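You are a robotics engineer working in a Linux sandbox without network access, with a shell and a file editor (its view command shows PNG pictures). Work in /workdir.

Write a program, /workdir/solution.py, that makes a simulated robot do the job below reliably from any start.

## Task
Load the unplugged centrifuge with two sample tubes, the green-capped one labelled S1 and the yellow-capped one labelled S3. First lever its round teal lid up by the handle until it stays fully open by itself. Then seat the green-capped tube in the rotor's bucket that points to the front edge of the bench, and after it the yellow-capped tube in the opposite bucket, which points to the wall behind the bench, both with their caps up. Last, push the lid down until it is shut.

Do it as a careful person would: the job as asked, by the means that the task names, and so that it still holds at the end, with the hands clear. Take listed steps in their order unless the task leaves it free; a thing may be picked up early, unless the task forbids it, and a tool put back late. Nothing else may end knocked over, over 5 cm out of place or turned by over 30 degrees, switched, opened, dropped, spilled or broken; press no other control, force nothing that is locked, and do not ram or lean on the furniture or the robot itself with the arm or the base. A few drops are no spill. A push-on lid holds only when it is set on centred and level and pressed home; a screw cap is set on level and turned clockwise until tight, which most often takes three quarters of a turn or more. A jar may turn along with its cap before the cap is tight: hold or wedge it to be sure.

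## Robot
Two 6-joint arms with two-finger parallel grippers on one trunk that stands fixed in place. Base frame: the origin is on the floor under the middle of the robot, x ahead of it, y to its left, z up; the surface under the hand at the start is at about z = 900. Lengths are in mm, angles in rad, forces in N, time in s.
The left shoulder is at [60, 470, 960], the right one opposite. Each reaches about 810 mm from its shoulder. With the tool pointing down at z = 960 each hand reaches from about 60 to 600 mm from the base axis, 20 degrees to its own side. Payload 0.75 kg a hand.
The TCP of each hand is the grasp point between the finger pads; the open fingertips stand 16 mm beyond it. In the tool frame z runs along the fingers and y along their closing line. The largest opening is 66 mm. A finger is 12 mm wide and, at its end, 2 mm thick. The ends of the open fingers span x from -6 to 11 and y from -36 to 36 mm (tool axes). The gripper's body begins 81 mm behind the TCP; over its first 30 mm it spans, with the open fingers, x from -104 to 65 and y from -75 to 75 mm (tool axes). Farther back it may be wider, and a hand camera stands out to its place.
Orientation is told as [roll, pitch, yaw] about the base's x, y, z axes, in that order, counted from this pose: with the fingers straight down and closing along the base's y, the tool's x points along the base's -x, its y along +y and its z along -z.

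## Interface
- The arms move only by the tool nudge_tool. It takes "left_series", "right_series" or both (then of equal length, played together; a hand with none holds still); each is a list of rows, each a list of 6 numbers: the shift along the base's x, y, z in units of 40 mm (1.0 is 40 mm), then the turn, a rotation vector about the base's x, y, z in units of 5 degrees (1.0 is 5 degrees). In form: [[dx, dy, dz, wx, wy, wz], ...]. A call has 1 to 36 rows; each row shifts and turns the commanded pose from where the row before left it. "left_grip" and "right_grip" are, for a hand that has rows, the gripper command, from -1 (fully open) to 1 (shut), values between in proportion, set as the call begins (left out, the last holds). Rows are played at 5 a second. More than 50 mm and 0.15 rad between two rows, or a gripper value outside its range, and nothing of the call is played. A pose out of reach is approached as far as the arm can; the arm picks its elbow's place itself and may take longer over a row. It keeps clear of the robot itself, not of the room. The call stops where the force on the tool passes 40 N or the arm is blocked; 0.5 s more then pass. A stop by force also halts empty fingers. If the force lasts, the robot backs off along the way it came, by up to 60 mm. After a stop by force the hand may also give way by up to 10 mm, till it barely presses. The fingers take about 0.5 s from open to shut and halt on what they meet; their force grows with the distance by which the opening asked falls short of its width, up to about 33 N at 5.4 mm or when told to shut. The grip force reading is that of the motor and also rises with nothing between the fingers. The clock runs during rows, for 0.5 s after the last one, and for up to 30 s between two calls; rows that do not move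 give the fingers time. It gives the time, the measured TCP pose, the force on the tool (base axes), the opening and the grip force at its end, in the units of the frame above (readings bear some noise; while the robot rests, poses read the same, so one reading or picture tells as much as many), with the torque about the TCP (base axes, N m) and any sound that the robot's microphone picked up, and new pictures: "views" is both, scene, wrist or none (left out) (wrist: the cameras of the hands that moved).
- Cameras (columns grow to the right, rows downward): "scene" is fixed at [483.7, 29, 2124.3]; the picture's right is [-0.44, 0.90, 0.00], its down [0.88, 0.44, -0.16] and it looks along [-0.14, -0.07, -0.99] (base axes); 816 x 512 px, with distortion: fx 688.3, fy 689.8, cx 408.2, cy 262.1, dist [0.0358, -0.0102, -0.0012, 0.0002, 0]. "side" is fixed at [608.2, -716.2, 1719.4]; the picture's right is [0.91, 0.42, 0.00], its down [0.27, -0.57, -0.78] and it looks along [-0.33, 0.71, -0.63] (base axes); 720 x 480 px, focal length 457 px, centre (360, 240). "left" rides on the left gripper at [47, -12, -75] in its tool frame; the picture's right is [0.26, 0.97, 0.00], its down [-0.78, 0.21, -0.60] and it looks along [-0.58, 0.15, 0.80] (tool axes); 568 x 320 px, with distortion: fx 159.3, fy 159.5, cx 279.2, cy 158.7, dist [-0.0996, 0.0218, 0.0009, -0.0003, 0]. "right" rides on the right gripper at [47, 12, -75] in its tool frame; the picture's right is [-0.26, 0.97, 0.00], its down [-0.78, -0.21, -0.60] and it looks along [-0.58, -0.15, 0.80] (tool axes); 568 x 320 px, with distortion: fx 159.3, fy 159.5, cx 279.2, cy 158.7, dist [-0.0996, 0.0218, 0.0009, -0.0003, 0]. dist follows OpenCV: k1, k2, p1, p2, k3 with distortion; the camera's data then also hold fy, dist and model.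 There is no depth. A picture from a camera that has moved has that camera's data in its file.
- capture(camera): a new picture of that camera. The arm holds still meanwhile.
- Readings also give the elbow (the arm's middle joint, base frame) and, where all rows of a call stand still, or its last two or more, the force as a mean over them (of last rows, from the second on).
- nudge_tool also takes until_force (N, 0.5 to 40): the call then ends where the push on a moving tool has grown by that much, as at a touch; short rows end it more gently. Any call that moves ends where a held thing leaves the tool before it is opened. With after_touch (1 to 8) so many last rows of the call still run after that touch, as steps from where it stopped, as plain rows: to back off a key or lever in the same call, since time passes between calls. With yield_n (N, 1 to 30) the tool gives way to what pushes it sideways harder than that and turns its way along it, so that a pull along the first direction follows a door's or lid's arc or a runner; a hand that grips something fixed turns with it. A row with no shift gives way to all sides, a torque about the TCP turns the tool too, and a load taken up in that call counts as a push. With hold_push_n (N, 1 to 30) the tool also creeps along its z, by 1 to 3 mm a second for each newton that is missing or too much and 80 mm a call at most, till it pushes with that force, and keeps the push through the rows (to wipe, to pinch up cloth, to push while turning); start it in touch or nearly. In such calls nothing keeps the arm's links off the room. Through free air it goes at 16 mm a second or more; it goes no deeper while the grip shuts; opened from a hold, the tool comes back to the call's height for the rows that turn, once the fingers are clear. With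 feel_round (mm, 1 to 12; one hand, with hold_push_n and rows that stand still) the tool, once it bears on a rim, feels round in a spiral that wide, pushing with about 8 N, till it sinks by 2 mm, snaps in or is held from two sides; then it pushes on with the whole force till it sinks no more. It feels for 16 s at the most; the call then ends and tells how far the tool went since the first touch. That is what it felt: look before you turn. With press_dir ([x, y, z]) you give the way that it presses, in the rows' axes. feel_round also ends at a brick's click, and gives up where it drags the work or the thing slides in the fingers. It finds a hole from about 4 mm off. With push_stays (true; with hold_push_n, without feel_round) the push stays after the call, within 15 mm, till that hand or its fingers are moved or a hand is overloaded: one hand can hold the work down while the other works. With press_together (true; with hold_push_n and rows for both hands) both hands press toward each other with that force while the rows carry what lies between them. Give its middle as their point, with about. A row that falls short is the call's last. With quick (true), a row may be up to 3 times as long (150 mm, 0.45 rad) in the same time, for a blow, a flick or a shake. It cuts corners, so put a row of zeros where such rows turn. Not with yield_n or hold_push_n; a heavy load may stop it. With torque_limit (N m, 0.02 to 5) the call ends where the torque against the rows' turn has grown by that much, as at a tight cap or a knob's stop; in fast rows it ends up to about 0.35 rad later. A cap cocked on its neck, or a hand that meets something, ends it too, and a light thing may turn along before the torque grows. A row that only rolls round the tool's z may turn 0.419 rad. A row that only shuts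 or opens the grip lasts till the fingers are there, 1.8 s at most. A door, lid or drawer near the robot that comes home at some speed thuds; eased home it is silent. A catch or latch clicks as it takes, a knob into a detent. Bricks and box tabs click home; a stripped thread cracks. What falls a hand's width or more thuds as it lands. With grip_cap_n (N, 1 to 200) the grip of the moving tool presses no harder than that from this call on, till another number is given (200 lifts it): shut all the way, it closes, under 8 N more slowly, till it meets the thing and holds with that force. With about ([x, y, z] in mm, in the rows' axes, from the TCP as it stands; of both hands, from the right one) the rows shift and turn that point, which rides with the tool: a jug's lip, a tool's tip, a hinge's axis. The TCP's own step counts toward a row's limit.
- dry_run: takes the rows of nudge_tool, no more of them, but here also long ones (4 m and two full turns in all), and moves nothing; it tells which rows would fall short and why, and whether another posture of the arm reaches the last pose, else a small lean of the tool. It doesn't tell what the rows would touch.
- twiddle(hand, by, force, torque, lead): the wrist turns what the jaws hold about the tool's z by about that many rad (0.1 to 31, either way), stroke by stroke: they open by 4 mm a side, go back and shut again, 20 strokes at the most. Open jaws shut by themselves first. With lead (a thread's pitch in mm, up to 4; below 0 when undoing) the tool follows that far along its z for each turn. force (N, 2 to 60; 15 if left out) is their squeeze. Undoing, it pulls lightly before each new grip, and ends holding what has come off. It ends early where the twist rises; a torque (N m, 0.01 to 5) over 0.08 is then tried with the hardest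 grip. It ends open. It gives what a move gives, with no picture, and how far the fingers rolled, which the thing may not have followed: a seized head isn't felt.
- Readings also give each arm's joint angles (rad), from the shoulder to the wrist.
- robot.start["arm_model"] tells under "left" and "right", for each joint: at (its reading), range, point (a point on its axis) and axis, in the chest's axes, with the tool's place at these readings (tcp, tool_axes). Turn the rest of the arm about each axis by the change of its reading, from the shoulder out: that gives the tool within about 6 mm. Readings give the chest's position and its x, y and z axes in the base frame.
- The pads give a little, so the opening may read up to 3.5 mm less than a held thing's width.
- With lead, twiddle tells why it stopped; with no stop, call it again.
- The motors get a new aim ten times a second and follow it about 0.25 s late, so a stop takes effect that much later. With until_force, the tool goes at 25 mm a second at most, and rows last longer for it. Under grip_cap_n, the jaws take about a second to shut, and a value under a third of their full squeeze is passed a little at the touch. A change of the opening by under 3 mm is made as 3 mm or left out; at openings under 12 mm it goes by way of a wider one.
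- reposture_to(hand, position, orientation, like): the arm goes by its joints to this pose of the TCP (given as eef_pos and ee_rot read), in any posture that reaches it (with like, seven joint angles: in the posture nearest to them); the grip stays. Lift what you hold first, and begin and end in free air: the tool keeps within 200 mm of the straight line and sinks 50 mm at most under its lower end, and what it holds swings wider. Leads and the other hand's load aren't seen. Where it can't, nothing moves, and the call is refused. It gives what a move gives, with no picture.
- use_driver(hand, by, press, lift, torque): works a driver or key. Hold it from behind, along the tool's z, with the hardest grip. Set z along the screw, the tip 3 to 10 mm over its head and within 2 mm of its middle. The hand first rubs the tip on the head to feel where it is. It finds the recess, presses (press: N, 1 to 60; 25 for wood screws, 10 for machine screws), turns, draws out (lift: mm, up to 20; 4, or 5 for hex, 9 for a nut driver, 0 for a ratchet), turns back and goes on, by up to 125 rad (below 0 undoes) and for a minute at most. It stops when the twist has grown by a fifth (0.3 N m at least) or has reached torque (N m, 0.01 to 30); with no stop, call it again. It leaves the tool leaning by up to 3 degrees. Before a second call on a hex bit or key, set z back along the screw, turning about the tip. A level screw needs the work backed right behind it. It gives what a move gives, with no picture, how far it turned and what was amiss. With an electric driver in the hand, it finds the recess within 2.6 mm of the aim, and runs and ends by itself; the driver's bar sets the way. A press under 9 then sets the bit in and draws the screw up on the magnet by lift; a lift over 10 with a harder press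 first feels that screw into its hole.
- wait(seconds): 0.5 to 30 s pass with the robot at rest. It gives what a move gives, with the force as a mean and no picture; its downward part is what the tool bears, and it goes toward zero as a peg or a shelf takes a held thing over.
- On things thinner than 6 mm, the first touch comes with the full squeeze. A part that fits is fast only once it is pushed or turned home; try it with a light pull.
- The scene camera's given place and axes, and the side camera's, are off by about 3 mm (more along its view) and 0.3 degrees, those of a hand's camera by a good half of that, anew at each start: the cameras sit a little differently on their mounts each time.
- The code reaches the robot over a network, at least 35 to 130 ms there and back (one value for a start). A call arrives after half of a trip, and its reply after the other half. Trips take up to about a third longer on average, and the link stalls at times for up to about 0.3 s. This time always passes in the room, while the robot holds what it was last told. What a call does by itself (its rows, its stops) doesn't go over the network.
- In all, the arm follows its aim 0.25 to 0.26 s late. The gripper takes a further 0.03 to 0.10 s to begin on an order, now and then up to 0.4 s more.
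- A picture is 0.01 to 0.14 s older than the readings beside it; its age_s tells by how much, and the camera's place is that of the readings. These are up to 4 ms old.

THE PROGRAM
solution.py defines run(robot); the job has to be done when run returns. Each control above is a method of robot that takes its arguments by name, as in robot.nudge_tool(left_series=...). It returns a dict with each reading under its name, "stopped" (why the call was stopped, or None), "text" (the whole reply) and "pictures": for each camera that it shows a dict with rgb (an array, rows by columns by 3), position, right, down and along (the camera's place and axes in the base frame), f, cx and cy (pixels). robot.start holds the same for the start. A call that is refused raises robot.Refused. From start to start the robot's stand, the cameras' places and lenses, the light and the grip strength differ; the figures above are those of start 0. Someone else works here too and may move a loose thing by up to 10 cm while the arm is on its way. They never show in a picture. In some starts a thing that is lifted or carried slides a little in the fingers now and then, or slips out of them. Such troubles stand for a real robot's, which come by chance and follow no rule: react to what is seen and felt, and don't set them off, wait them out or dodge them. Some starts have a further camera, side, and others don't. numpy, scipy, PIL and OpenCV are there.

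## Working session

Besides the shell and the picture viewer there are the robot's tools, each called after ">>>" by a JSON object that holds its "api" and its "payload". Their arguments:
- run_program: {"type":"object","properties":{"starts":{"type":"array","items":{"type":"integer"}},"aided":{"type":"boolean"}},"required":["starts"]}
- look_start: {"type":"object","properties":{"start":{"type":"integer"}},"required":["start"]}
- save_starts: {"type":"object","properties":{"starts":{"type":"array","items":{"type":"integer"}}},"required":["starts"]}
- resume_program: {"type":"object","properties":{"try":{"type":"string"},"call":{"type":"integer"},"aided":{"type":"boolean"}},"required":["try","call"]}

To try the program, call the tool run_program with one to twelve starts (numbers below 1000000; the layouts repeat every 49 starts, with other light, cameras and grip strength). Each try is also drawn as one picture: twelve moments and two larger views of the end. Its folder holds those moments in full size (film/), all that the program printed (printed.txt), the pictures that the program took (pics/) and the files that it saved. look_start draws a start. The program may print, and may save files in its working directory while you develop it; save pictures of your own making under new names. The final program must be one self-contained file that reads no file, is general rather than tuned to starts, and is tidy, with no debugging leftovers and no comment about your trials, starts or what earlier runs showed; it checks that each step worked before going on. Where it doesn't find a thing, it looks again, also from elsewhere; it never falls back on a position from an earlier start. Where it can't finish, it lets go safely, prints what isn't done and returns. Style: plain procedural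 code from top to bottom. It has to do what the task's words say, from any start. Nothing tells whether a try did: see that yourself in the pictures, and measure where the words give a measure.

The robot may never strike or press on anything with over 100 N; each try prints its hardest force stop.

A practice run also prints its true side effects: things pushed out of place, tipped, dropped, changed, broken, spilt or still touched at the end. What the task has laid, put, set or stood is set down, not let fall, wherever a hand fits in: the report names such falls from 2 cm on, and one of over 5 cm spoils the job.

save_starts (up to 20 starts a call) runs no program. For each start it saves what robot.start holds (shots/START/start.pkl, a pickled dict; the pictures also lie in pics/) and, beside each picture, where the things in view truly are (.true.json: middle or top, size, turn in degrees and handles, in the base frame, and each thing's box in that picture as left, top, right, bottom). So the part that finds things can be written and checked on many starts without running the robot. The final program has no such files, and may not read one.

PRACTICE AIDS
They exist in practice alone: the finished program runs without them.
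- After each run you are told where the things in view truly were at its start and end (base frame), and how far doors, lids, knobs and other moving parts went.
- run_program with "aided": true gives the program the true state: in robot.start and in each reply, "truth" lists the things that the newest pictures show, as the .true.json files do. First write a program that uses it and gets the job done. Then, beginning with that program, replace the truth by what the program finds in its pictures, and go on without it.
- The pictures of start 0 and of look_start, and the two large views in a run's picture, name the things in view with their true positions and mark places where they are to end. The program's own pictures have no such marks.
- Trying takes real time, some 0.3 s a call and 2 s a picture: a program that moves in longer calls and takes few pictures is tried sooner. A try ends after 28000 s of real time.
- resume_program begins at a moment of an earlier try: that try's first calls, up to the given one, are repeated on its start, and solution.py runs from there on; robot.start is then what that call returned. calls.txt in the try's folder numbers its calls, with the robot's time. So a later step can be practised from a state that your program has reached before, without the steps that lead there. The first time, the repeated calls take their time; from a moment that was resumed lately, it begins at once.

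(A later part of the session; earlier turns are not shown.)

```bash
cd /workdir && cat src/f_arm.py src/f_search.py src/i_run.py
```

```text
# ---------------------------------------------------------------- moving the arms
# An arm's "read" pose is what its motors tell. Its "pose" also has what the cameras have shown:
# the "offsets" of its joints and the "error" that these leave over.

JOINTS = [0, 1, 3, 4, 5, 6]
JOINT_PLAY = np.array([3, 28, 10, 4, 5, 4]) / 1000      # how far a joint's aim reverses before the joint does
JOINT_SAG = np.array([-1, -14, -13, 2, 6, 0]) / 1000    # aim minus reading in the middle of that play
JOINT_COST = np.array([100, 5000, 5, 5, 5, 15])
HAND_LENGTH = 200.0
WRIST_REACH = 595.0
JOINT_DOUBT = np.radians([1.3, 0.7, 1.1, 3.5, 2.0, 4.5])    # how far a joint may be from its reading
POSE_DOUBT = np.repeat([2.0, 0.01], 3)
METRES = np.repeat([1000.0, 1.0], 3)


def make_arm(robot, hand):
    start = robot.start
    model = start["arm_model"][hand]
    chest = pose(start["chest position"], turn(turn_vector(np.transpose(start["chest axes"]))))
    arm = {"robot": robot, "hand": hand, "sag": JOINT_SAG.copy(), "side": np.zeros(6),
           "offsets": np.zeros(6), "error": np.zeros(6), "doubt": 1.0, "clicks": 0,
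           "home": np.array(model["at"])[JOINTS], "range": np.array(model["range"])[JOINTS],
           "points": apply(chest, model["point"])[JOINTS], "axes": unit(model["axis"])[JOINTS] @ chest[:3, :3].T,
           "tool": chest @ pose(model["tcp"], turn(turn_vector(np.transpose(model["tool_axes"]))))}
    take_reading(arm, start)
    arm["command"], arm["shoulder"] = arm["read"], arm["points"][1]
    view = seen_from(arm["read"], make_view(start["pictures"][hand]))
    fit = fit_outlines(lambda shift: [finger_outline(moved_view(view, pose(shift)))], [1.5] * 3)
    arm["given mount"], arm["mount"] = view["pose"], pose(fit["values"] * (fit["share"] > 0.4)) @ view["pose"]
    return arm


def displaced(frame, values):
    """The pose shifted by the first three values and turned about its own origin by the next three."""
    return motion(values[:3], values[3:6], frame[:3, 3]) @ frame


def difference(start, goal):
    """The six values that displace one pose to another."""
    return np.r_[goal[:3, 3] - start[:3, 3], turn_vector(goal[:3, :3] @ start[:3, :3].T)]


def take_reading(arm, reply):
    hand = arm["hand"]
    axes = Rotation.from_euler("xyz", reply[hand + "_ee_rot"]).as_matrix() @ np.diag([-1.0, 1.0, -1.0])
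    arm["joints"], arm["opening"] = np.array(reply[hand + "_joint angles"])[JOINTS], reply[hand + "_finger_gap"]
    take_pose(arm, pose(reply[hand + "_eef_pos"], axes))


def take_pose(arm, read):
    arm["read"], arm["joints"] = read, posture_read_as(arm, read, arm["joints"])
    arm["pose"] = displaced(read_pose(arm, arm["joints"] + arm["offsets"])[0], arm["error"])


def read_pose(arm, joints):
    """The tool's read pose in a posture, and its Jacobian (metres and rad)."""
    frame, axes, points = np.eye(4), [], []
    for axis, point, angle in zip(arm["axes"], arm["points"], joints - arm["home"]):
        axes.append(frame[:3, :3] @ axis)
        points.append(apply(frame, point))
        frame = frame @ motion(0, axis * angle, point)
    tool = frame @ arm["tool"]
    return tool, np.hstack([np.cross(axes, tool[:3, 3] - points) / 1000, axes]).T


def posture_read_as(arm, read, joints):
    for _ in range(80):
        tool, jacobian = read_pose(arm, joints)
        step = np.linalg.solve(jacobian.T @ jacobian + 1e-5 * np.eye(6), jacobian.T @ (difference(tool, read) / METRES))
        if np.abs(step).max() < 1e-6:
            break
        joints = np.clip(joints + step * min(1.0, 0.25 / np.abs(step).max()), *arm["range"].T)
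    return joints


def posture_for(arm, goal, near=None):
    """The joint readings for a pose, next to the given ones or else with the elbow up and the wrist untwisted."""
    if near is None:
        near = [bearing(apply(goal, -HAND_LENGTH * Z) - arm["shoulder"]) * arm["axes"][0, 2], 0.2, 1.5, 0, 0.8, 0]
    return posture_read_as(arm, displaced(goal, -arm["error"]), near + arm["offsets"]) - arm["offsets"]


def stretch(arm, goal):
    """How far the wrist is from the shoulder with the tool in that pose."""
    return length(apply(goal, -HAND_LENGTH * Z) - arm["shoulder"])


def steps_between(start, goal, pace):
    change = difference(start, goal)
    return max(length(change[:3]) / pace, length(change[3:]) / min(pace / 200, 0.12))


def play(arm, aims, **options):
    """Commands the poses one after the other. Gives the reason if the robot stopped on the way."""
    rows = []
    for aim in aims:
        count = int(steps_between(arm["command"], aim, 45)) + 1
        rows += [(difference(arm["command"], aim) / np.repeat([40, np.radians(5)], 3) / count).tolist()] * count
        arm["command"] = aim
    rows.append([0.0] * 6)
    for first in range(0, len(rows), 36):
        reply = arm["robot"].nudge_tool(**{arm["hand"] + "_series": rows[first:first + 36]}, **options)
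        take_reading(arm, reply)
        arm["clicks"] += "click" in reply["text"]
        if reply["stopped"]:
            arm["command"] = arm["read"]
            return reply["stopped"]
    return None


def drive(arm, postures):
    """Moves through the postures, with each joint aimed beyond its sag and play."""
    aims, previous = [], arm["joints"]
    for joints in postures:
        arm["side"] = np.clip(arm["side"] + (joints - previous) / 0.002, -1, 1)
        aims.append(read_pose(arm, joints + arm["sag"] + arm["side"] * JOINT_PLAY / 2)[0])
        previous = joints
    return play(arm, aims)


def swing(arm, goal, pace=30):
    """Goes to a pose with all joints turning evenly. Tries once more, slowly, if it is stopped."""
    arm["sag"], arm["doubt"] = JOINT_SAG.copy(), max(arm["doubt"], 0.4)
    for slowness in (1, 3):
        start, end = arm["joints"], posture_for(arm, goal)
        way = [read_pose(arm, joints)[0] for joints in np.linspace(start, end, 9)]
        count = max(8 * max(steps_between(a, b, pace) for a, b in zip(way, way[1:])), np.abs(end - start).max() / 0.15)
        if not drive(arm, np.linspace(start, end, int(count * slowness) + 2)[1:]):
            return
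    if length(difference(arm["pose"], goal)[:3]) > 30:
        raise RuntimeError(f"the {arm['hand']} arm was stopped on its way")


def follow(arm, goals):
    """Goes through poses that lie close together."""
    postures = [arm["joints"]]
    for goal in goals:
        postures.append(posture_for(arm, goal, postures[-1]))
    return drive(arm, postures[1:])


def slide(arm, goal, pace=20):
    """Goes to a pose in a straight line."""
    start = arm["pose"]
    parts = np.linspace(0, 1, int(steps_between(start, goal, pace)) + 2)[1:]
    return follow(arm, [displaced(start, part * difference(start, goal)) for part in parts])


def creep(arm, goal, point, rows=2):
    """Brings a point of the tool to where a nearby goal has it, without the shoulder joint, which sticks most."""
    arm["sag"] = posture_read_as(arm, arm["command"], arm["joints"]) - arm["joints"] - arm["side"] * JOINT_PLAY / 2
    jacobian = read_pose(arm, arm["joints"] + arm["offsets"])[1]
    shifts = 1000 * jacobian[:3] + np.cross(jacobian[3:].T, arm["pose"][:3, :3] @ point).T
    wanted = np.r_[apply(goal, point) - apply(arm["pose"], point), 30 * difference(arm["pose"], goal)[3:], np.zeros(6)]
    step = np.linalg.lstsq(np.vstack([shifts, 30 * jacobian[3:], np.diag(JOINT_COST)]), wanted, rcond=None)[0]
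    return drive(arm, np.linspace(arm["joints"], arm["joints"] + step, rows + 1)[1:])


def home_in(arm, goal, within, point=PAD):
    for _ in range(3):
        if length(apply(goal, point) - apply(arm["pose"], point)) < within or creep(arm, goal, point):
            break


def settle(arm, goal, pace, within, point=PAD):
    """Slides to a pose in free air and corrects what the soft joints leave over."""
    if not slide(arm, goal, pace):
        home_in(arm, goal, within, point)


def grip(arm, opening, force=200):
    """Sets the fingers and gives the opening at which they came to rest."""
    order = {arm["hand"] + "_grip": 1 - 2 * opening / FULL_OPENING, "grip_cap_n": force}
    play(arm, [arm["command"]] * 5, **order)
    return arm["opening"]


def backed(frame, distance):
    return frame @ pose(-distance * Z)


def raised(frame, height):
    return pose(height * Z) @ frame


def leaning(place, angle, tilt, roll=0.0):
    """The tool's pose with its fingers tilted from straight down toward a heading."""
    z = heading(angle) * np.sin(tilt) - Z * np.cos(tilt)
    return pose_along(place, z, heading(angle + np.pi / 2)) @ pose(0, turn(roll * Z))


def look(arm):
    """A picture from the hand's camera, in the tool's frame and with the fingers hidden."""
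    view = make_view(arm["robot"].capture(camera=arm["hand"])["pictures"][arm["hand"]])
    take_pose(arm, view["pose"] @ inverse(arm["given mount"]))
    return hiding(dict(view, pose=arm["mount"]), finger_solids(arm["opening"]), 2)


def error_sources(arm):
    """How the hand is displaced by each joint's doubt, and by the doubt that is left beyond these."""
    jacobian = read_pose(arm, arm["joints"] + arm["offsets"])[1]
    return np.hstack([METRES[:, None] * jacobian * JOINT_DOUBT, 2 * np.diag(POSE_DOUBT)])


def hand_spread(arm):
    """The matrix that makes six values of unit spread a likely displacement of the hand."""
    sources = arm["doubt"] * error_sources(arm)
    return np.linalg.cholesky(sources @ sources.T + np.diag(POSE_DOUBT ** 2))


def believe(arm, tool):
    """Takes that for the tool's true pose."""
    blame = np.linalg.pinv(error_sources(arm)) @ difference(arm["pose"], tool)
    arm["offsets"] = arm["offsets"] + JOINT_DOUBT * blame[:6]
    arm["error"] = difference(read_pose(arm, arm["joints"] + arm["offsets"])[0], tool)
    arm["pose"], arm["doubt"] = tool, 0.15


def locate_hand(arm, view, outline, thing, needed=0.3):
    """Corrects the hand's pose by a thing of known pose in its picture. Tells whether the thing was seen."""
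    spread = hand_spread(arm)

    def tool(values):
        return displaced(arm["pose"], spread @ values)

    fit = fit_outlines(lambda values: [outline(seen_from(thing, moved_view(view, tool(values))))],
                       np.ones(6), int(1 + 11 * arm["doubt"]))
    seen = fit["share"] > needed and fit["support"] > 22
    if seen:
        believe(arm, tool(fit["values"]))
    return seen

# ---------------------------------------------------------------- looking for things

def bench_views(arm, roam):
    """Pictures of the bench, one after the other: from the fixed cameras, then from the hand."""
    robot = arm["robot"]
    yield scene_view(robot)
    if "side" in robot.start["pictures"]:
        yield make_view(robot.capture(camera="side")["pictures"]["side"])
    for angle in np.radians([20, 45] if roam else []):
        way = -np.sign(arm["shoulder"][1]) * angle
        swing(arm, leaning(arm["shoulder"] + 350 * heading(way) + 240 * Z, way, np.radians(35)))
        grip(arm, FULL_OPENING)
        yield moved_view(look(arm), arm["pose"])
    yield scene_view(robot)


def survey_centrifuge(arm, machine):
    """Finds the centrifuge, shut or as open as it is supposed to be, and notes its state in machine."""
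    for view in bench_views(arm, not machine):
        if machine and machine["lid"] > 0.1 and any(refind_centrifuge(view, machine, shift) for shift in (6, 50)):
            return True
        body = find_centrifuge(view)
        if body is not None:
            machine.update(body=body, rotor=body, lid=0.0)
            return True
    return False


def survey_tube(arm, tube):
    """Finds the stand and the lying tube, and notes their poses in tube."""
    for view in bench_views(arm, True):
        stand = find_stand(view)
        if stand is not None:
            tube["stand"] = stand
        tube["lying"] = find_lying_tube(view, tube["colour"], tube["stand"]) if "stand" in tube else None
        if tube["lying"] is not None:
            return True
    return False

# ---------------------------------------------------------------- the job

def attempt(robot, step, *arguments):
    """Takes a step and tells whether it worked."""
    try:
        return step(*arguments)
    except (RuntimeError, robot.Refused) as trouble:
        print("Stopped:", trouble)
        return False


def do_job(robot, undone):
    """Takes the steps in their order and strikes each from the list once it has been checked."""
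    left, right, machine = make_arm(robot, "left"), make_arm(robot, "right"), {}
    if not attempt(robot, open_lid, left, machine):
        return
    undone.pop(0)
    for tube in ({"colour": "green", "side": -1}, {"colour": "yellow", "side": 1}):
        DBG and checkpoint(tube["colour"], L=left, R=right, M=machine)
        if not attempt(robot, load_tube, right, left, machine, tube):
            attempt(robot, set_down, right, left, machine, tube)
            return
        undone.pop(0)
    DBG and checkpoint('shut', L=left, R=right, M=machine)
    if attempt(robot, shut_lid, left, machine):
        undone.pop(0)


def run(robot):
    undone = ["open the lid", "seat the green-capped tube", "seat the yellow-capped tube", "shut the lid"]
    do_job(robot, undone)
    print("Not done: " + ", ".join(undone) if undone else "Done: both tubes are seated and the lid is shut.")
```

```bash
cd /workdir && cat src/h_tubes.py
```

```text
# ---------------------------------------------------------------- the tubes
# Only the right hand reaches the stand and only the left one both buckets, so each tube is handed over.
# An arm's "hold" is the pose of its tube in the tool's frame.

BODY_HOLD = 44.0                    # how far from its cap the right hand takes a tube
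TIP_CLEARANCE = 2.0
TUBE_GRIP = 25
SEATED = BUCKET_FLOOR - BUCKET_TOP
STEEPEST_HOLD = np.radians(38)
STEP_SPREAD = np.diag(np.repeat([0.4, 0.001], 3))    # how much a hand's error may change in a small step


def holding(arm):
    return TUBE_RADIUS < arm["opening"] < 2 * CAP_RADIUS + 3


def check_hold(arm, view, outline, tube):
    """Notes how the tube lies in the fingers. Tells whether it is seen there."""
    if not holding(arm):
        return False
    hold, share = fit_gripped_tube(view, outline, tube["colour"], arm["hold"])
    DBG and gripped(arm, view, outline, tube, hold, share)
    if share > 0.35:
        arm["hold"] = hold
    return share > 0.35


def body_hold(tilt):
    """The hold on a lying tube that is taken from above, with the tool tilted toward its foot."""
    way = X * np.cos(tilt) - Z * np.sin(tilt)
    depth = FINGER_TIP - (TUBE_RADIUS - TIP_CLEARANCE - 6 * abs(np.sin(tilt))) / np.cos(tilt)
    return pose_along([PAD[0], 0, depth] + BODY_HOLD * way, way, Y)


def cap_hold(tilt):
    """The hold on a tube that hangs upright by its cap from a tool with that tilt."""
    return pose_along(PAD, -X * np.sin(tilt) - Z * np.cos(tilt), Y)


def hover_over(arm, tube):
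    """Brings the hand above the place where the tube lies. Tells whether it has seen the stand as expected."""
    on_stand = over_stand(tube["stand"], apply(tube["lying"], -BODY_HOLD * Z))
    above = inverse(arm["hold"]) @ pose([-15, 0, -90])
    swing(arm, (tube["lying"] if on_stand else lying(apply(tube["stand"], [-45, 0, 40]), np.pi)) @ above)
    arm["doubt"] = max(arm["doubt"], 0.7)
    seen = locate_hand(arm, look(arm), stand_outline, tube["stand"], 0.45)
    if seen and not on_stand:
        swing(arm, tube["lying"] @ above)
    return seen


def pick_tube(arm, tube):
    """Takes the lying tube by its body and lifts it. Tells whether the hand has it."""
    holds = [body_hold(tilt) for tilt in np.radians([12, 16, 20, 24, 28, 6, 0, -6, -12])]
    arm["hold"] = min(holds, key=lambda hold: max(stretch(arm, tube["lying"] @ inverse(hold)), 565))
    grip(arm, FULL_OPENING)
    if stretch(arm, tube["lying"] @ inverse(arm["hold"])) > WRIST_REACH or not hover_over(arm, tube):
        return False
    for distance in (35, 8, 0):
        view = look(arm)
        beside_tube = hiding(view, placed(inverse(arm["pose"]) @ tube["lying"], tube_solids()))
        locate_hand(arm, beside_tube, stand_outline, tube["stand"], 0.45)
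        tube["lying"], share = fit_lying_tube(moved_view(view, arm["pose"]), tube["colour"], tube["lying"],
                                              1.5 + 0.1 * distance, 2)
        grasp = backed(tube["lying"] @ inverse(arm["hold"]), distance)
        if share < 0.3:
            slide(arm, raised(arm["pose"], 40))
            return False
        if distance == 8:
            grip(arm, 36)
        if distance > 0:
            settle(arm, grasp, 8, 1.5 + 0.1 * distance)
    home_in(arm, grasp, 0.9)
    grip(arm, 0, TUBE_GRIP)
    DBG(arm, grasp, 'gripped')
    arm["hold"] = inverse(arm["pose"]) @ tube["lying"]
    slide(arm, backed(raised(arm["pose"], 30), 50), 10)
    return holding(arm)


def put_back(arm, tube):
    """Lays the tube down where it was taken from."""
    hover_over(arm, tube)
    check_hold(arm, look(arm), tube_outline, tube)
    settle(arm, raised(tube["lying"] @ inverse(arm["hold"]), 10), 8, 2)
    home_in(arm, raised(tube["lying"] @ inverse(arm["hold"]), 1.5), 1.5)
    grip(arm, 36)
    slide(arm, backed(arm["pose"], 70), 10)


def upright(machine, side, height):
    """The pose of a tube with its foot so far above the mouth of the bucket on that side (-1 front, 1 back).
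    It is turned so that the wrist which holds it stays off the open lid."""
    cap = apply(machine["rotor"], [side * BUCKET_ORBIT, 0, BUCKET_TOP + height - TUBE_FOOT])
    return pose_along(cap, Z, heading(bearing(machine["body"][:3, 1]) - np.radians(20)))


def seating_hold(arm, machine, side):
    """The hold on the cap with the steepest tool that reaches the bucket at ease."""
    holds = [cap_hold(STEEPEST_HOLD + more) for more in np.radians(np.arange(0, 17, 2))]
    return min(holds, key=lambda hold: max(stretch(arm, upright(machine, side, SEATED) @ inverse(hold)), 555))


def taking_pose(arm, machine, shift=0):
    place = apply(machine["body"], [-70 - shift, -140 - shift, 230])
    return leaning(place, bearing(place - arm["shoulder"]), np.radians(68), np.radians(45))


def giving_pose(right, left, distance=0):
    """The right tool's pose with its tube so far ahead of its place in the left hand."""
    return backed(left["pose"], -distance) @ left["hold"] @ inverse(right["hold"])


def meet(right, left, machine):
    """Brings the left hand beside the centrifuge, where the right one reaches it at ease."""
    giving = left["hold"] @ inverse(right["hold"])
    poses = [taking_pose(left, machine, shift) for shift in (0, 10, 20, 30, 40)]
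    swing(left, min(poses, key=lambda tool: max(stretch(left, tool), stretch(right, tool @ giving), 565)))


def offer_tube(right, left, tube):
    """Brings the cap of the right hand's tube between the open left fingers. Tells whether it is there."""
    swing(right, giving_pose(right, left, 65))
    for distance, doubt in ((25, 10), (0, 4), (0, 2), (0, 2), (0, 2), (0, 2), (0, 2)):
        check_hold(right, look(right), tube_outline, tube)
        guess = inverse(left["pose"]) @ right["pose"] @ right["hold"]
        offered, share = fit_offered_tube(look(left), tube["colour"], guess, doubt)
        if share < 0.3 or not holding(right):
            return False
        believe(right, left["pose"] @ offered @ inverse(right["hold"]))
        goal, miss = giving_pose(right, left, distance), length(offered[:3, 3] - PAD)
        DBG(right, goal, 'miss %.1f' % miss)
        if miss < 1.7:
            left["hold"] = offered
            break
        elif miss < 6:
            creep(right, goal, right["hold"][:3, 3])
        else:
            settle(right, goal, 8, 1 + 0.1 * distance, right["hold"][:3, 3])
    return miss < 6


def hand_over(right, left, machine, tube):
    """Passes the tube from the right hand to the left one, which takes it by the cap."""
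    left["hold"] = seating_hold(left, machine, tube["side"])
    grip(left, 50)
    meet(right, left, machine)
    if offer_tube(right, left, tube):
        grip(left, 0, TUBE_GRIP)
    DBG(left, None, 'gripped')
    if holding(left):
        grip(right, 40)
        slide(right, right["pose"] @ pose([-45, 0, -45]), 10)
    else:
        grip(left, 50)
        slide(right, giving_pose(right, left, 65))


def hand_back(right, left, machine, tube):
    """Takes the tube from the left hand into the right one again."""
    right["hold"] = pose(-3 * Z) @ body_hold(np.radians(12))
    grip(right, FULL_OPENING)
    meet(right, left, machine)
    check_hold(left, look(left), hanging_tube_outline, tube)
    swing(right, giving_pose(right, left) @ pose([-45, 0, -45]))
    for distance, doubt in ((35, 6), (12, 2)):
        settle(right, giving_pose(right, left) @ pose([-distance / 3, 0, -distance]), 8, 3)
        left_fingers = placed(inverse(right["pose"]) @ left["pose"], finger_solids(left["opening"]))
        guess = inverse(right["pose"]) @ left["pose"] @ left["hold"]
        offered, share = fit_offered_tube(hiding(look(right), left_fingers), tube["colour"], guess, doubt)
        if share > 0.35:
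            believe(right, left["pose"] @ left["hold"] @ inverse(offered))
    grip(right, 40)
    settle(right, giving_pose(right, left), 8, 1.5)
    grip(right, 0, TUBE_GRIP)
    DBG(right, None, 'taken back')
    grip(left if holding(right) else right, 50)
    slide(right, giving_pose(right, left, 65))


def look_into_chamber(arm, machine, spread):
    """Corrects the hand's pose and the rotor's angle by the hand's picture of the chamber. Gives that picture."""
    view = look(arm)
    beside_tube = hiding(view, placed(arm["hold"], tube_solids()), 2)

    def state(values):
        return displaced(arm["pose"], spread @ values[:6]), machine["rotor"] @ pose(0, turn(values[6] * Z))

    def outlines(values):
        tool, rotor = state(values)
        return [chamber_outline(seen_from(rotor, moved_view(beside_tube, tool)))]

    fit = fit_outlines(outlines, [1] * 6 + [0.03], 3)
    if fit["share"] < 0.35:
        return None
    tool, machine["rotor"] = state(fit["values"])
    believe(arm, tool)
    return view


def foot_offset(arm, machine, tube):
    """Where the held tube's foot is from the middle of its bucket's mouth."""
    return apply(arm["pose"] @ arm["hold"], TUBE_FOOT * Z) - apply(upright(machine, tube["side"], 0), TUBE_FOOT * Z)


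def steer_foot(arm, machine, tube, offset):
    goal = pose(offset) @ upright(machine, tube["side"], 0) @ inverse(arm["hold"])
    creep(arm, goal, apply(arm["hold"], TUBE_FOOT * Z), 3)


def hangs_well(arm, machine, tube, view):
    """Whether the fingers hold the cap so that they can take the tube all the way down."""
    if view is None or not check_hold(arm, view, hanging_tube_outline, tube):
        return False
    slip = inverse(seating_hold(arm, machine, tube["side"])) @ arm["hold"]
    return arm["opening"] > 2 * TUBE_RADIUS and length(slip[:3, 3]) < 6 and length(slip[:2, 2]) < 0.11


def line_up(arm, machine, tube, aim):
    """Steers the tube's foot to just above that spot of the bucket's mouth. Tells whether it is there."""
    for _ in range(10):
        offset = foot_offset(arm, machine, tube)
        steer_foot(arm, machine, tube, aim + 5 * Z if offset[2] > aim[2] + 1.5 else offset + 7 * Z)
        view = look_into_chamber(arm, machine, STEP_SPREAD)
        if foot_offset(arm, machine, tube)[2] > aim[2] + 1.5:
            if not hangs_well(arm, machine, tube, view):
                break
            miss = foot_offset(arm, machine, tube) - aim
            DBG(arm, None, 'line %s' % miss)
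            if length(miss[:2]) < 1.4 and miss[2] < 10:
                return True
    return False


def push_in(arm, machine, tube, aim):
    """Lowers the tube for as long as it goes down. Gives the height of its foot above the bucket's mouth."""
    height = aim[2] + 4
    while height > SEATED + 5:
        steer_foot(arm, machine, tube, [aim[0], aim[1], max(height - 12, SEATED + 2)])
        look_into_chamber(arm, machine, STEP_SPREAD)
        before, height = height, foot_offset(arm, machine, tube)[2]
        DBG(arm, None, 'push %s' % foot_offset(arm, machine, tube))
        if height > min(before - 3, aim[2] - 2):
            break
    return height


def inside_bucket(arm, machine, tube):
    """Whether the part of the lowered tube that can be seen points into the bucket."""
    mouth = inverse(arm["pose"]) @ upright(machine, tube["side"], TUBE_FOOT)
    view = hiding(look(arm), placed(mouth, [drum(BUCKET_RADII[1], SEATED, 0)]))
    check_hold(arm, view, hanging_tube_outline, tube)
    return length(foot_offset(arm, machine, tube)[:2]) < BUCKET_RADII[1]


def lower_tube(arm, machine, tube):
    """Takes the tube from above the bucket down into it. Where it meets the rim, it is lifted and tried again."""
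    learnt = np.zeros(3)
    for ahead, aside in ((0, 0), (0, 0), (0, 0), (1.3, 0), (-1.3, 0), (0, 1.3), (0, -1.3), (2.6, 0), (-2.6, 0)):
        aim = learnt + upright(machine, tube["side"], 0)[:3, :2] @ [ahead, aside]
        if not line_up(arm, machine, tube, aim):
            return False
        joints, sag, hold = arm["joints"], arm["sag"], arm["hold"]
        height = push_in(arm, machine, tube, aim)
        if height < SEATED / 2 and inside_bucket(arm, machine, tube):
            return True
        if abs(height) < 4:
            # The height of the touch shows how far off the tube's foot is along the camera's line of sight.
            sight = arm["pose"][:3, :3] @ (apply(hold, TUBE_FOOT * Z) - arm["mount"][:3, 3])
            learnt += 0.4 * (height - learnt[2]) * sight / sight[2]
        arm["sag"], arm["hold"] = sag, hold
        drive(arm, np.linspace(arm["joints"], joints, 5)[1:])
    return False


def overview(machine, side):
    """The tool's pose high above a bucket. Above the front one, the hand's camera sees the whole chamber."""
    return upright(machine, side, 80) @ inverse(cap_hold(STEEPEST_HOLD + 0.2))


def seat_tube(arm, machine, tube):
    """Stands the tube in its bucket and lifts the hand off. If that can't be done, the hand keeps the tube."""
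    slide(arm, raised(arm["pose"], 25))
    slide(arm, overview(machine, -1))
    if not hangs_well(arm, machine, tube, look_into_chamber(arm, machine, hand_spread(arm))):
        return
    slide(arm, upright(machine, tube["side"], 55) @ inverse(arm["hold"]))
    settle(arm, upright(machine, tube["side"], 15) @ inverse(arm["hold"]), 8, 3, apply(arm["hold"], TUBE_FOOT * Z))
    if hangs_well(arm, machine, tube, look_into_chamber(arm, machine, 4 * STEP_SPREAD)):
        if lower_tube(arm, machine, tube):
            grip(arm, 32)
    creep(arm, raised(arm["pose"], 25), PAD, 4)
    slide(arm, overview(machine, tube["side"]), 10)
    slide(arm, overview(machine, -1))


def tube_seated(view, machine, tube):
    """Whether the picture shows the tube's cap where it is when the tube stands in its bucket."""
    cap = apply(upright(machine, tube["side"], SEATED), drum(0.6 * CAP_RADIUS, -2, 2))
    mask = coloured(view, tube["colour"]).astype(np.uint8)
    DBG and print('    seated', sample(mask, project(view, cap)[0][None], cv2.INTER_NEAREST).mean())
    return sample(mask, project(view, cap)[0][None], cv2.INTER_NEAREST).mean() > 0.6


def load_tube(right, left, machine, tube):
    """Takes the tube from where it lies to its bucket, anew from wherever it is if a step fails."""
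    for _ in range(8):
        if not holding(right) and not holding(left):
            swing(right, right["tool"])
            if not survey_tube(right, tube):
                return False
            if not pick_tube(right, tube):
                continue
        if holding(left):
            hand_back(right, left, machine, tube)
        if holding(right):
            hand_over(right, left, machine, tube)
        if holding(right):
            put_back(right, tube)
        swing(right, right["tool"])
        seated = False
        if holding(left):
            seat_tube(left, machine, tube)
            seated = not holding(left) and tube_seated(moved_view(look(left), left["pose"]), machine, tube)
        if not holding(left):
            swing(left, backed(taking_pose(left, machine), 150))
            if tube_seated(scene_view(left["robot"]), machine, tube) or seated:
                return True
    return False


def set_down(right, left, machine, tube):
    """Lays a tube that is still in a hand back where it was found."""
    if holding(left):
        hand_back(right, left, machine, tube)
    if holding(right):
        put_back(right, tube)
        swing(right, right["tool"])
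```

```bash
cd /workdir && cat src/d_shapes.py src/e_find.py
```

```text
# ---------------------------------------------------------------- the shapes of the things, each in its own frame

BENCH = 900.0
FULL_OPENING, FINGER_TIP = 66.0, 17.0
PAD = np.array([3.0, 0.0, 10.0])    # the middle of the finger pads in the tool's frame

# A finger, in the tool's frame and with y counted from its pad: its corners in the hand camera's picture.
FINGER_CORNERS = np.array([[19.8, 20.2, -34], [9.2, 0.2, 17], [-1.5, 0.5, 17], [-23.1, 5.1, -54]])
FINGER_HULL = np.array([[x, y, z] for xs, ys, z in (((-3, 9), (0, 2), 17), ((-17, 20), (5, 20), -34),
                                                    ((-23, 26), (5, 27), -54), ((-22, 22), (5, 45), -81))
                        for x in xs for y in ys])

# The stand: origin on the bench under its middle, y along its long side.
STAND_SIZE = np.array([78.0, 170.0, 30.0])
STAND_HOLES = [np.array([x, y, STAND_SIZE[2]]) for x in (-19, 19) for y in (-60, -20, 20, 60)]
HOLE_RADIUS, STAND_BEVEL = 9.0, 0.4

# A tube: origin in the middle of its cap, z from the foot to the cap.
CAP_RADIUS, CAP_HALF_HEIGHT, CAP_TOP_RADIUS = 9.5, 5.0, 9.2
CAP_PROFILE = [(CAP_RADIUS, -CAP_HALF_HEIGHT), (CAP_RADIUS, 3.8)]
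TUBE_RADIUS, TUBE_FOOT, FOOT_RADII = 8.0, -61.5, (6.2, 7.2)
LIQUID_RADIUS, LIQUID_END = 7.0, -53.0

# The centrifuge: origin on the bench under the rotor's axis, y toward the hinge. The lid's parts as when it is shut.
LID_RADIUS, LID_HEIGHT = 118.0, 163.2
LID_PROFILE = [(LID_RADIUS, 157.0), (LID_RADIUS, LID_HEIGHT), (100.0, 168.0), (40.0, 174.0)]
WINDOW_RADIUS, WINDOW_HEIGHT = 15.0, 175.0
HINGE = np.array([0.0, 134.0, 157.0])
HANDLE = np.array([0.0, -88.3, 201.0])
HANDLE_RADIUS, HANDLE_HALF_LENGTH = 4.7, 44.5
RIM_HEIGHT, RIM_RADIUS, GASKET_RADII = 152.8, 99.7, (105.2, 111.9)
BUCKET_ORBIT, BUCKET_RADII, BUCKET_TOP, BUCKET_FLOOR = 55.0, (9.0, 12.0), 111.5, 80.0


def box(low, high):
    return np.array([[x, y, z] for x in (low[0], high[0]) for y in (low[1], high[1]) for z in (low[2], high[2])], float)


def drum(radius, low, high):
    return np.array([radius * heading(a) + z * Z for a in np.arange(12) * np.pi / 6 for z in (low, high)])


def placed(frame, solids):
    return [apply(frame, corners) for corners in solids]


def finger_solids(opening):
    return [(FINGER_HULL + opening / 2 * Y) * [1, side, 1] for side in (1, -1)]


def tube_solids():
    return [drum(CAP_RADIUS, -CAP_HALF_HEIGHT, CAP_HALF_HEIGHT), drum(TUBE_RADIUS, TUBE_FOOT, 0)]


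def lid_solids():
    return [drum(LID_RADIUS + 3, HINGE[2], LID_HEIGHT)]


def lid_turn(angle):
    return motion(0, -angle * X, HINGE)


def finger_outline(view):
    edges = []
    for start, end, outward, count in zip(FINGER_CORNERS, FINGER_CORNERS[1:], (X + Y, Z - Y, -X - Y), (12, 6, 14)):
        places = np.linspace(start, end, count + 2)[1:-1] + FULL_OPENING / 2 * Y
        for mirror in (np.ones(3), X - Y + Z):
            edges.append(edge_points(places * mirror, unit(end - start) * mirror, outward * mirror, LIGHTER))
    return view, np.vstack(edges)


def stand_outline(view):
    edges = [circle_edges(hole, HOLE_RADIUS, 12, LIGHTER) for hole in STAND_HOLES]
    for outward in (X, Y, -X, -Y):
        along = np.cross(Z, outward)
        side = STAND_SIZE * (outward / 2 + np.outer(np.linspace(-0.45, 0.45, 12), along))
        if (eye(view) - side[0]) @ outward > 0:
            edges.append(edge_points(side, along, outward - Z, -REDDER, 0.3))
        else:
            edges.append(edge_points(side + STAND_SIZE * Z - STAND_BEVEL * (outward + Z), along, outward + Z, -REDDER))
    return view, np.vstack(edges)


def cap_edges(viewer, colour, count):
    top_seen = unit(viewer)[2] > 0.2
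    rims = lathe_edges(CAP_PROFILE, viewer, count, LESS[colour])
    rims[:, 12] *= (rims[:, 2] < 0) | (not top_seen)
    return np.vstack([rims, circle_edges(CAP_HALF_HEIGHT * Z, CAP_TOP_RADIUS, 24, ANY, top_seen),
                      rod_edges(-4 * Z, 4 * Z, CAP_RADIUS, viewer, 5, LESS[colour])])


def lower_end_edges(radius, height, viewer, step):
    return lathe_edges([(radius, height), (TUBE_RADIUS, 0)], viewer, 24, step)[:24]


def tube_outline(view, colour):
    viewer = eye(view)
    return view, np.vstack([cap_edges(viewer, colour, 24), lower_end_edges(FOOT_RADII[1], TUBE_FOOT, viewer, ANY),
                            rod_edges(-8 * Z, (TUBE_FOOT + 4) * Z, TUBE_RADIUS, viewer, 16, ANY)])


def hanging_tube_outline(view, colour):
    """A tube as the hand sees it that holds its cap: the end of its liquid shows more than its foot."""
    viewer = eye(view)
    liquid = lower_end_edges(LIQUID_RADIUS, LIQUID_END, viewer, -LIGHTER)
    liquid[:, 12] *= 1.5 * (liquid[:, 6:9] @ unit(viewer * [1, 1, 0]) > 0.5)
    return view, np.vstack([cap_edges(viewer, colour, 36), lower_end_edges(FOOT_RADII[0], TUBE_FOOT, viewer, LIGHTER),
                            liquid, rod_edges(-8 * Z, (TUBE_FOOT + 4) * Z, TUBE_RADIUS, viewer, 16, ANY, 0.7)])


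def handle_outline(view):
    viewer, ends = eye(view), [HANDLE + side * HANDLE_HALF_LENGTH * X for side in (-1, 1)]
    edges = np.vstack([rod_edges(end - 8 * Z, end - 26 * Z, HANDLE_RADIUS, viewer, 6, LIGHTER) for end in ends]
                      + [rod_edges(ends[0] + 8 * X, ends[1] - 8 * X, HANDLE_RADIUS, viewer, 14, ANY)])
    edges[:, 12] *= viewer[2] > LID_HEIGHT
    return view, edges


def lid_outline(view):
    window = circle_edges(WINDOW_HEIGHT * Z, WINDOW_RADIUS, 16, REDDER, eye(view)[2] > WINDOW_HEIGHT)
    return view, np.vstack([handle_outline(view)[1], lathe_edges(LID_PROFILE, eye(view), 90, REDDER), window])


def seen_over_rim(viewer, points):
    crossing = points + (viewer - points) * ((RIM_HEIGHT - points[:, 2:]) / (viewer[2] - points[:, 2:]))
    return (np.hypot(crossing[:, 0], crossing[:, 1]) < RIM_RADIUS - 2) | (points[:, 2] > RIM_HEIGHT)


def chamber_outline(view):
    """The gasket and the four buckets, in the rotor's frame."""
    viewer, edges = eye(view), []
    for quarter in range(4):
        top = BUCKET_ORBIT * heading(quarter * np.pi / 2) + BUCKET_TOP * Z
        far_rim = circle_edges(top, BUCKET_RADII[1], 24, LIGHTER)
        far_rim[:, 12] = np.sum((viewer - far_rim[:, :3]) * far_rim[:, 6:9], axis=1) < 0.15 * length(viewer - top)
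        edges += [far_rim, circle_edges(top, BUCKET_RADII[0], 20, LIGHTER),
                  rod_edges(top - 2 * Z, top - 25 * Z, BUCKET_RADII[1], viewer, 6, LIGHTER)]
    buckets = np.vstack(edges)
    buckets[:, 12] *= seen_over_rim(viewer, buckets[:, :3])
    return view, np.vstack([buckets, circle_edges(RIM_HEIGHT * Z, GASKET_RADII[0], 72, -LIGHTER),
                            circle_edges(RIM_HEIGHT * Z, GASKET_RADII[1], 72, LIGHTER)])

# ---------------------------------------------------------------- finding things in a picture

HUES = {"teal": (165, 205), "orange": (18, 56), "green": (100, 165), "yellow": (43, 75)}


def coloured(view, colour):
    """The mask of the pixels of that colour, once the picture's colour cast is taken out."""
    rgb = cv2.GaussianBlur(view["rgb"], (0, 0), 0.8)
    plain = np.vstack([rgb[(rgb.max(axis=2) < 245) & (rgb.min(axis=2) > 0.6 * rgb.max(axis=2) + 5)], np.ones(3)])
    cast = np.median(plain / plain.mean(axis=1, keepdims=True), axis=0).astype(np.float32)
    hue, saturation, value = cv2.split(cv2.cvtColor(rgb / cast, cv2.COLOR_RGB2HSV))
    low, high = HUES[colour]
    return (hue > low) & (hue < high) & (saturation > 0.28) & (value > 25) & (view["hidden"] == 0)


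def patches(view, colour, height):
    """The patches of a colour, largest first, each as points at that height."""
    mask = cv2.morphologyEx(coloured(view, colour).astype(np.uint8), cv2.MORPH_OPEN, np.ones((3, 3)))
    mask = cv2.morphologyEx(mask, cv2.MORPH_CLOSE, np.ones((7, 7)))
    contours = sorted(cv2.findContours(mask, cv2.RETR_EXTERNAL, cv2.CHAIN_APPROX_NONE)[0], key=cv2.contourArea)
    return [at_height(view, contour, height)[:, :2].astype(np.float32) for contour in contours[:-5:-1]]


def on_bench(place, angle):
    return pose([place[0], place[1], BENCH], turn(angle * Z))


def fit_on_bench(view, outline, guess, spread):
    """The pose of a thing that stands on the bench near guess, and the share of its outline that is seen."""
    def moved(values):
        return guess @ pose([values[0], values[1], 0], turn(values[2] * Z))

    fit = fit_outlines(lambda values: [outline(seen_from(moved(values), view))], spread)
    return moved(fit["values"]), fit["share"]


def find_centrifuge(view):
    """The pose of the centrifuge with its lid shut, or None."""
    for points in patches(view, "teal", BENCH + LID_HEIGHT):
        middle, radius = cv2.minEnclosingCircle(points)
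        if 0.8 < radius / LID_RADIUS < 1.4:
            found, _ = fit_on_bench(view, lid_outline, on_bench(middle, 0), [12, 12, 1e-3])
            turned = [found @ pose(0, turn(angle * Z)) for angle in np.radians(np.arange(-180, 180, 4))]
            found = max(turned, key=lambda guess: match(*handle_outline(seen_from(guess, view))))
            found, share = fit_on_bench(view, lid_outline, found, [3, 3, 0.08])
            if share > 0.3:
                return found
    return None


def refind_centrifuge(view, machine, shift=6):
    """Updates the centrifuge's pose, its lid's angle and its rotor's pose. Tells whether they were seen."""
    beside_lid = hiding(view, placed(machine["body"] @ lid_turn(machine["lid"]), lid_solids()))

    def state(values):
        slid = [values[0], values[1], 0, 0, 0]
        return {"body": displaced(machine["body"], np.r_[slid, values[2]]), "lid": machine["lid"] + values[3],
                "rotor": displaced(machine["rotor"], np.r_[slid, values[4]])}

    def outlines(values):
        now = state(values)
        return [lid_outline(seen_from(now["body"] @ lid_turn(now["lid"]), view)),
                chamber_outline(seen_from(now["rotor"], beside_lid))]

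    fit = fit_outlines(outlines, [shift, shift, 0.05, 0.08, 0.2], 3 + shift // 6)
    if fit["share"] > 0.42:
        machine.update(state(fit["values"]))
    return fit["share"] > 0.42


def find_stand(view):
    for points in patches(view, "orange", BENCH + STAND_SIZE[2]):
        middle, (width, depth), degrees = cv2.minAreaRect(points)
        if 0.7 < max(width, depth) / STAND_SIZE[1] < 1.4:
            angle = wrapped(np.radians(degrees + 90 * (width > depth)), np.pi)
            found, share = fit_on_bench(view, stand_outline, on_bench(middle, angle), [6, 6, 0.06])
            if share > 0.4:
                return found
    return None


def cap_spots(view, colour, distance):
    """The pixels that look most like the middle of a cap of that colour so far away, best first."""
    size = CAP_RADIUS * view["focal"][0] / distance
    greenness = view["rgb"] @ unit([-0.55, 1, -0.45]) / (view["rgb"].mean(axis=2) + 30)
    strength = (greenness * coloured(view, colour)).astype(np.float32)
    spots = cv2.GaussianBlur(strength, (0, 0), 0.5 * size) - 1.2 * cv2.GaussianBlur(strength, (0, 0), 1.2 * size)
    rows, columns = np.nonzero((spots == cv2.dilate(spots, np.ones((9, 9)))) & (spots > 0.015))
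    return np.column_stack([columns, rows])[np.argsort(-spots[rows, columns])]


def lying(place, angle):
    """The pose of a lying tube whose cap is at that place and points that way."""
    return pose_along(place, heading(angle), heading(angle - np.pi / 2))


def over_stand(stand, point):
    return bool(np.all(np.abs(apply(inverse(stand), point)[:2]) < STAND_SIZE[:2] / 2))


def fit_lying_tube(view, colour, guess, shift, searches):
    def moved(values):
        return motion([values[0], values[1], 0], values[2] * Z, guess[:3, 3]) @ guess

    fit = fit_outlines(lambda values: [tube_outline(seen_from(moved(values), view), colour)],
                       [shift, shift, 0.08], searches)
    return moved(fit["values"]), fit["share"]


def find_lying_tube(view, colour, stand, within=350):
    """The pose of the tube of that colour on the stand or on the bench round it, or None."""
    guesses = []
    for pixel in cap_spots(view, colour, length(eye(view) - stand[:3, 3]))[:8]:
        for support in (0, STAND_SIZE[2]):
            cap = at_height(view, pixel, BENCH + support + TUBE_RADIUS)[0]
            tubes = [lying(cap, angle) for angle in np.radians(np.arange(0, 360, 4))]
            tubes = [tube for tube in tubes if over_stand(stand, apply(tube, TUBE_FOOT / 2 * Z)) == (support > 0)]
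            if length(cap - stand[:3, 3]) < within:
                guesses += [(match(*tube_outline(seen_from(tube, view), colour)), tube) for tube in tubes]
    fits = [fit_lying_tube(view, colour, guess, 2, 0) for _, guess in sorted(guesses, key=lambda entry: -entry[0])[:8]]
    return max(fits + [(None, 0.35)], key=lambda entry: entry[1])[0]


def fit_offered_tube(view, colour, guess, shift):
    """The pose, near guess, of a tube that the other hand holds, and the share of its outline that is seen."""
    def moved(values):
        return guess @ pose(values[:3], turn([values[3], values[4], 0]))

    fit = fit_outlines(lambda values: [tube_outline(seen_from(moved(values), view), colour)],
                       [shift, shift, shift, 0.06, 0.06], 4)
    return moved(fit["values"]), fit["share"]


def fit_gripped_tube(view, outline, colour, guess):
    """The same for a tube in the camera's own hand, which may have slid along and turned between the pads."""
    pivot, spread = apply(inverse(guess), PAD), np.array([3, 1.5, 4, 0.04, 0.25])

    def moved(values):
        return guess @ motion(values[:3], [values[3], values[4], 0], pivot)

    def best_from(starts):
        return max((refine_outlines(lambda values: [outline(seen_from(moved(values), view), colour)], spread, start)
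                    for start in starts), key=lambda fit: fit["score"])

    fit = best_from(np.array([0, 0, slid, 0, turned]) for slid in (-4, 0, 4) for turned in np.linspace(-0.45, 0.45, 13))
    for _ in range(2):
        fit = best_from(fit["values"] + [0, 0, slid, 0, turned]
                        for slid, turned in ((0, 0), (-3, 0), (3, 0), (0, -0.12), (0, -0.06), (0, 0.06), (0, 0.12)))
    return moved(fit["values"]), fit["share"]
```

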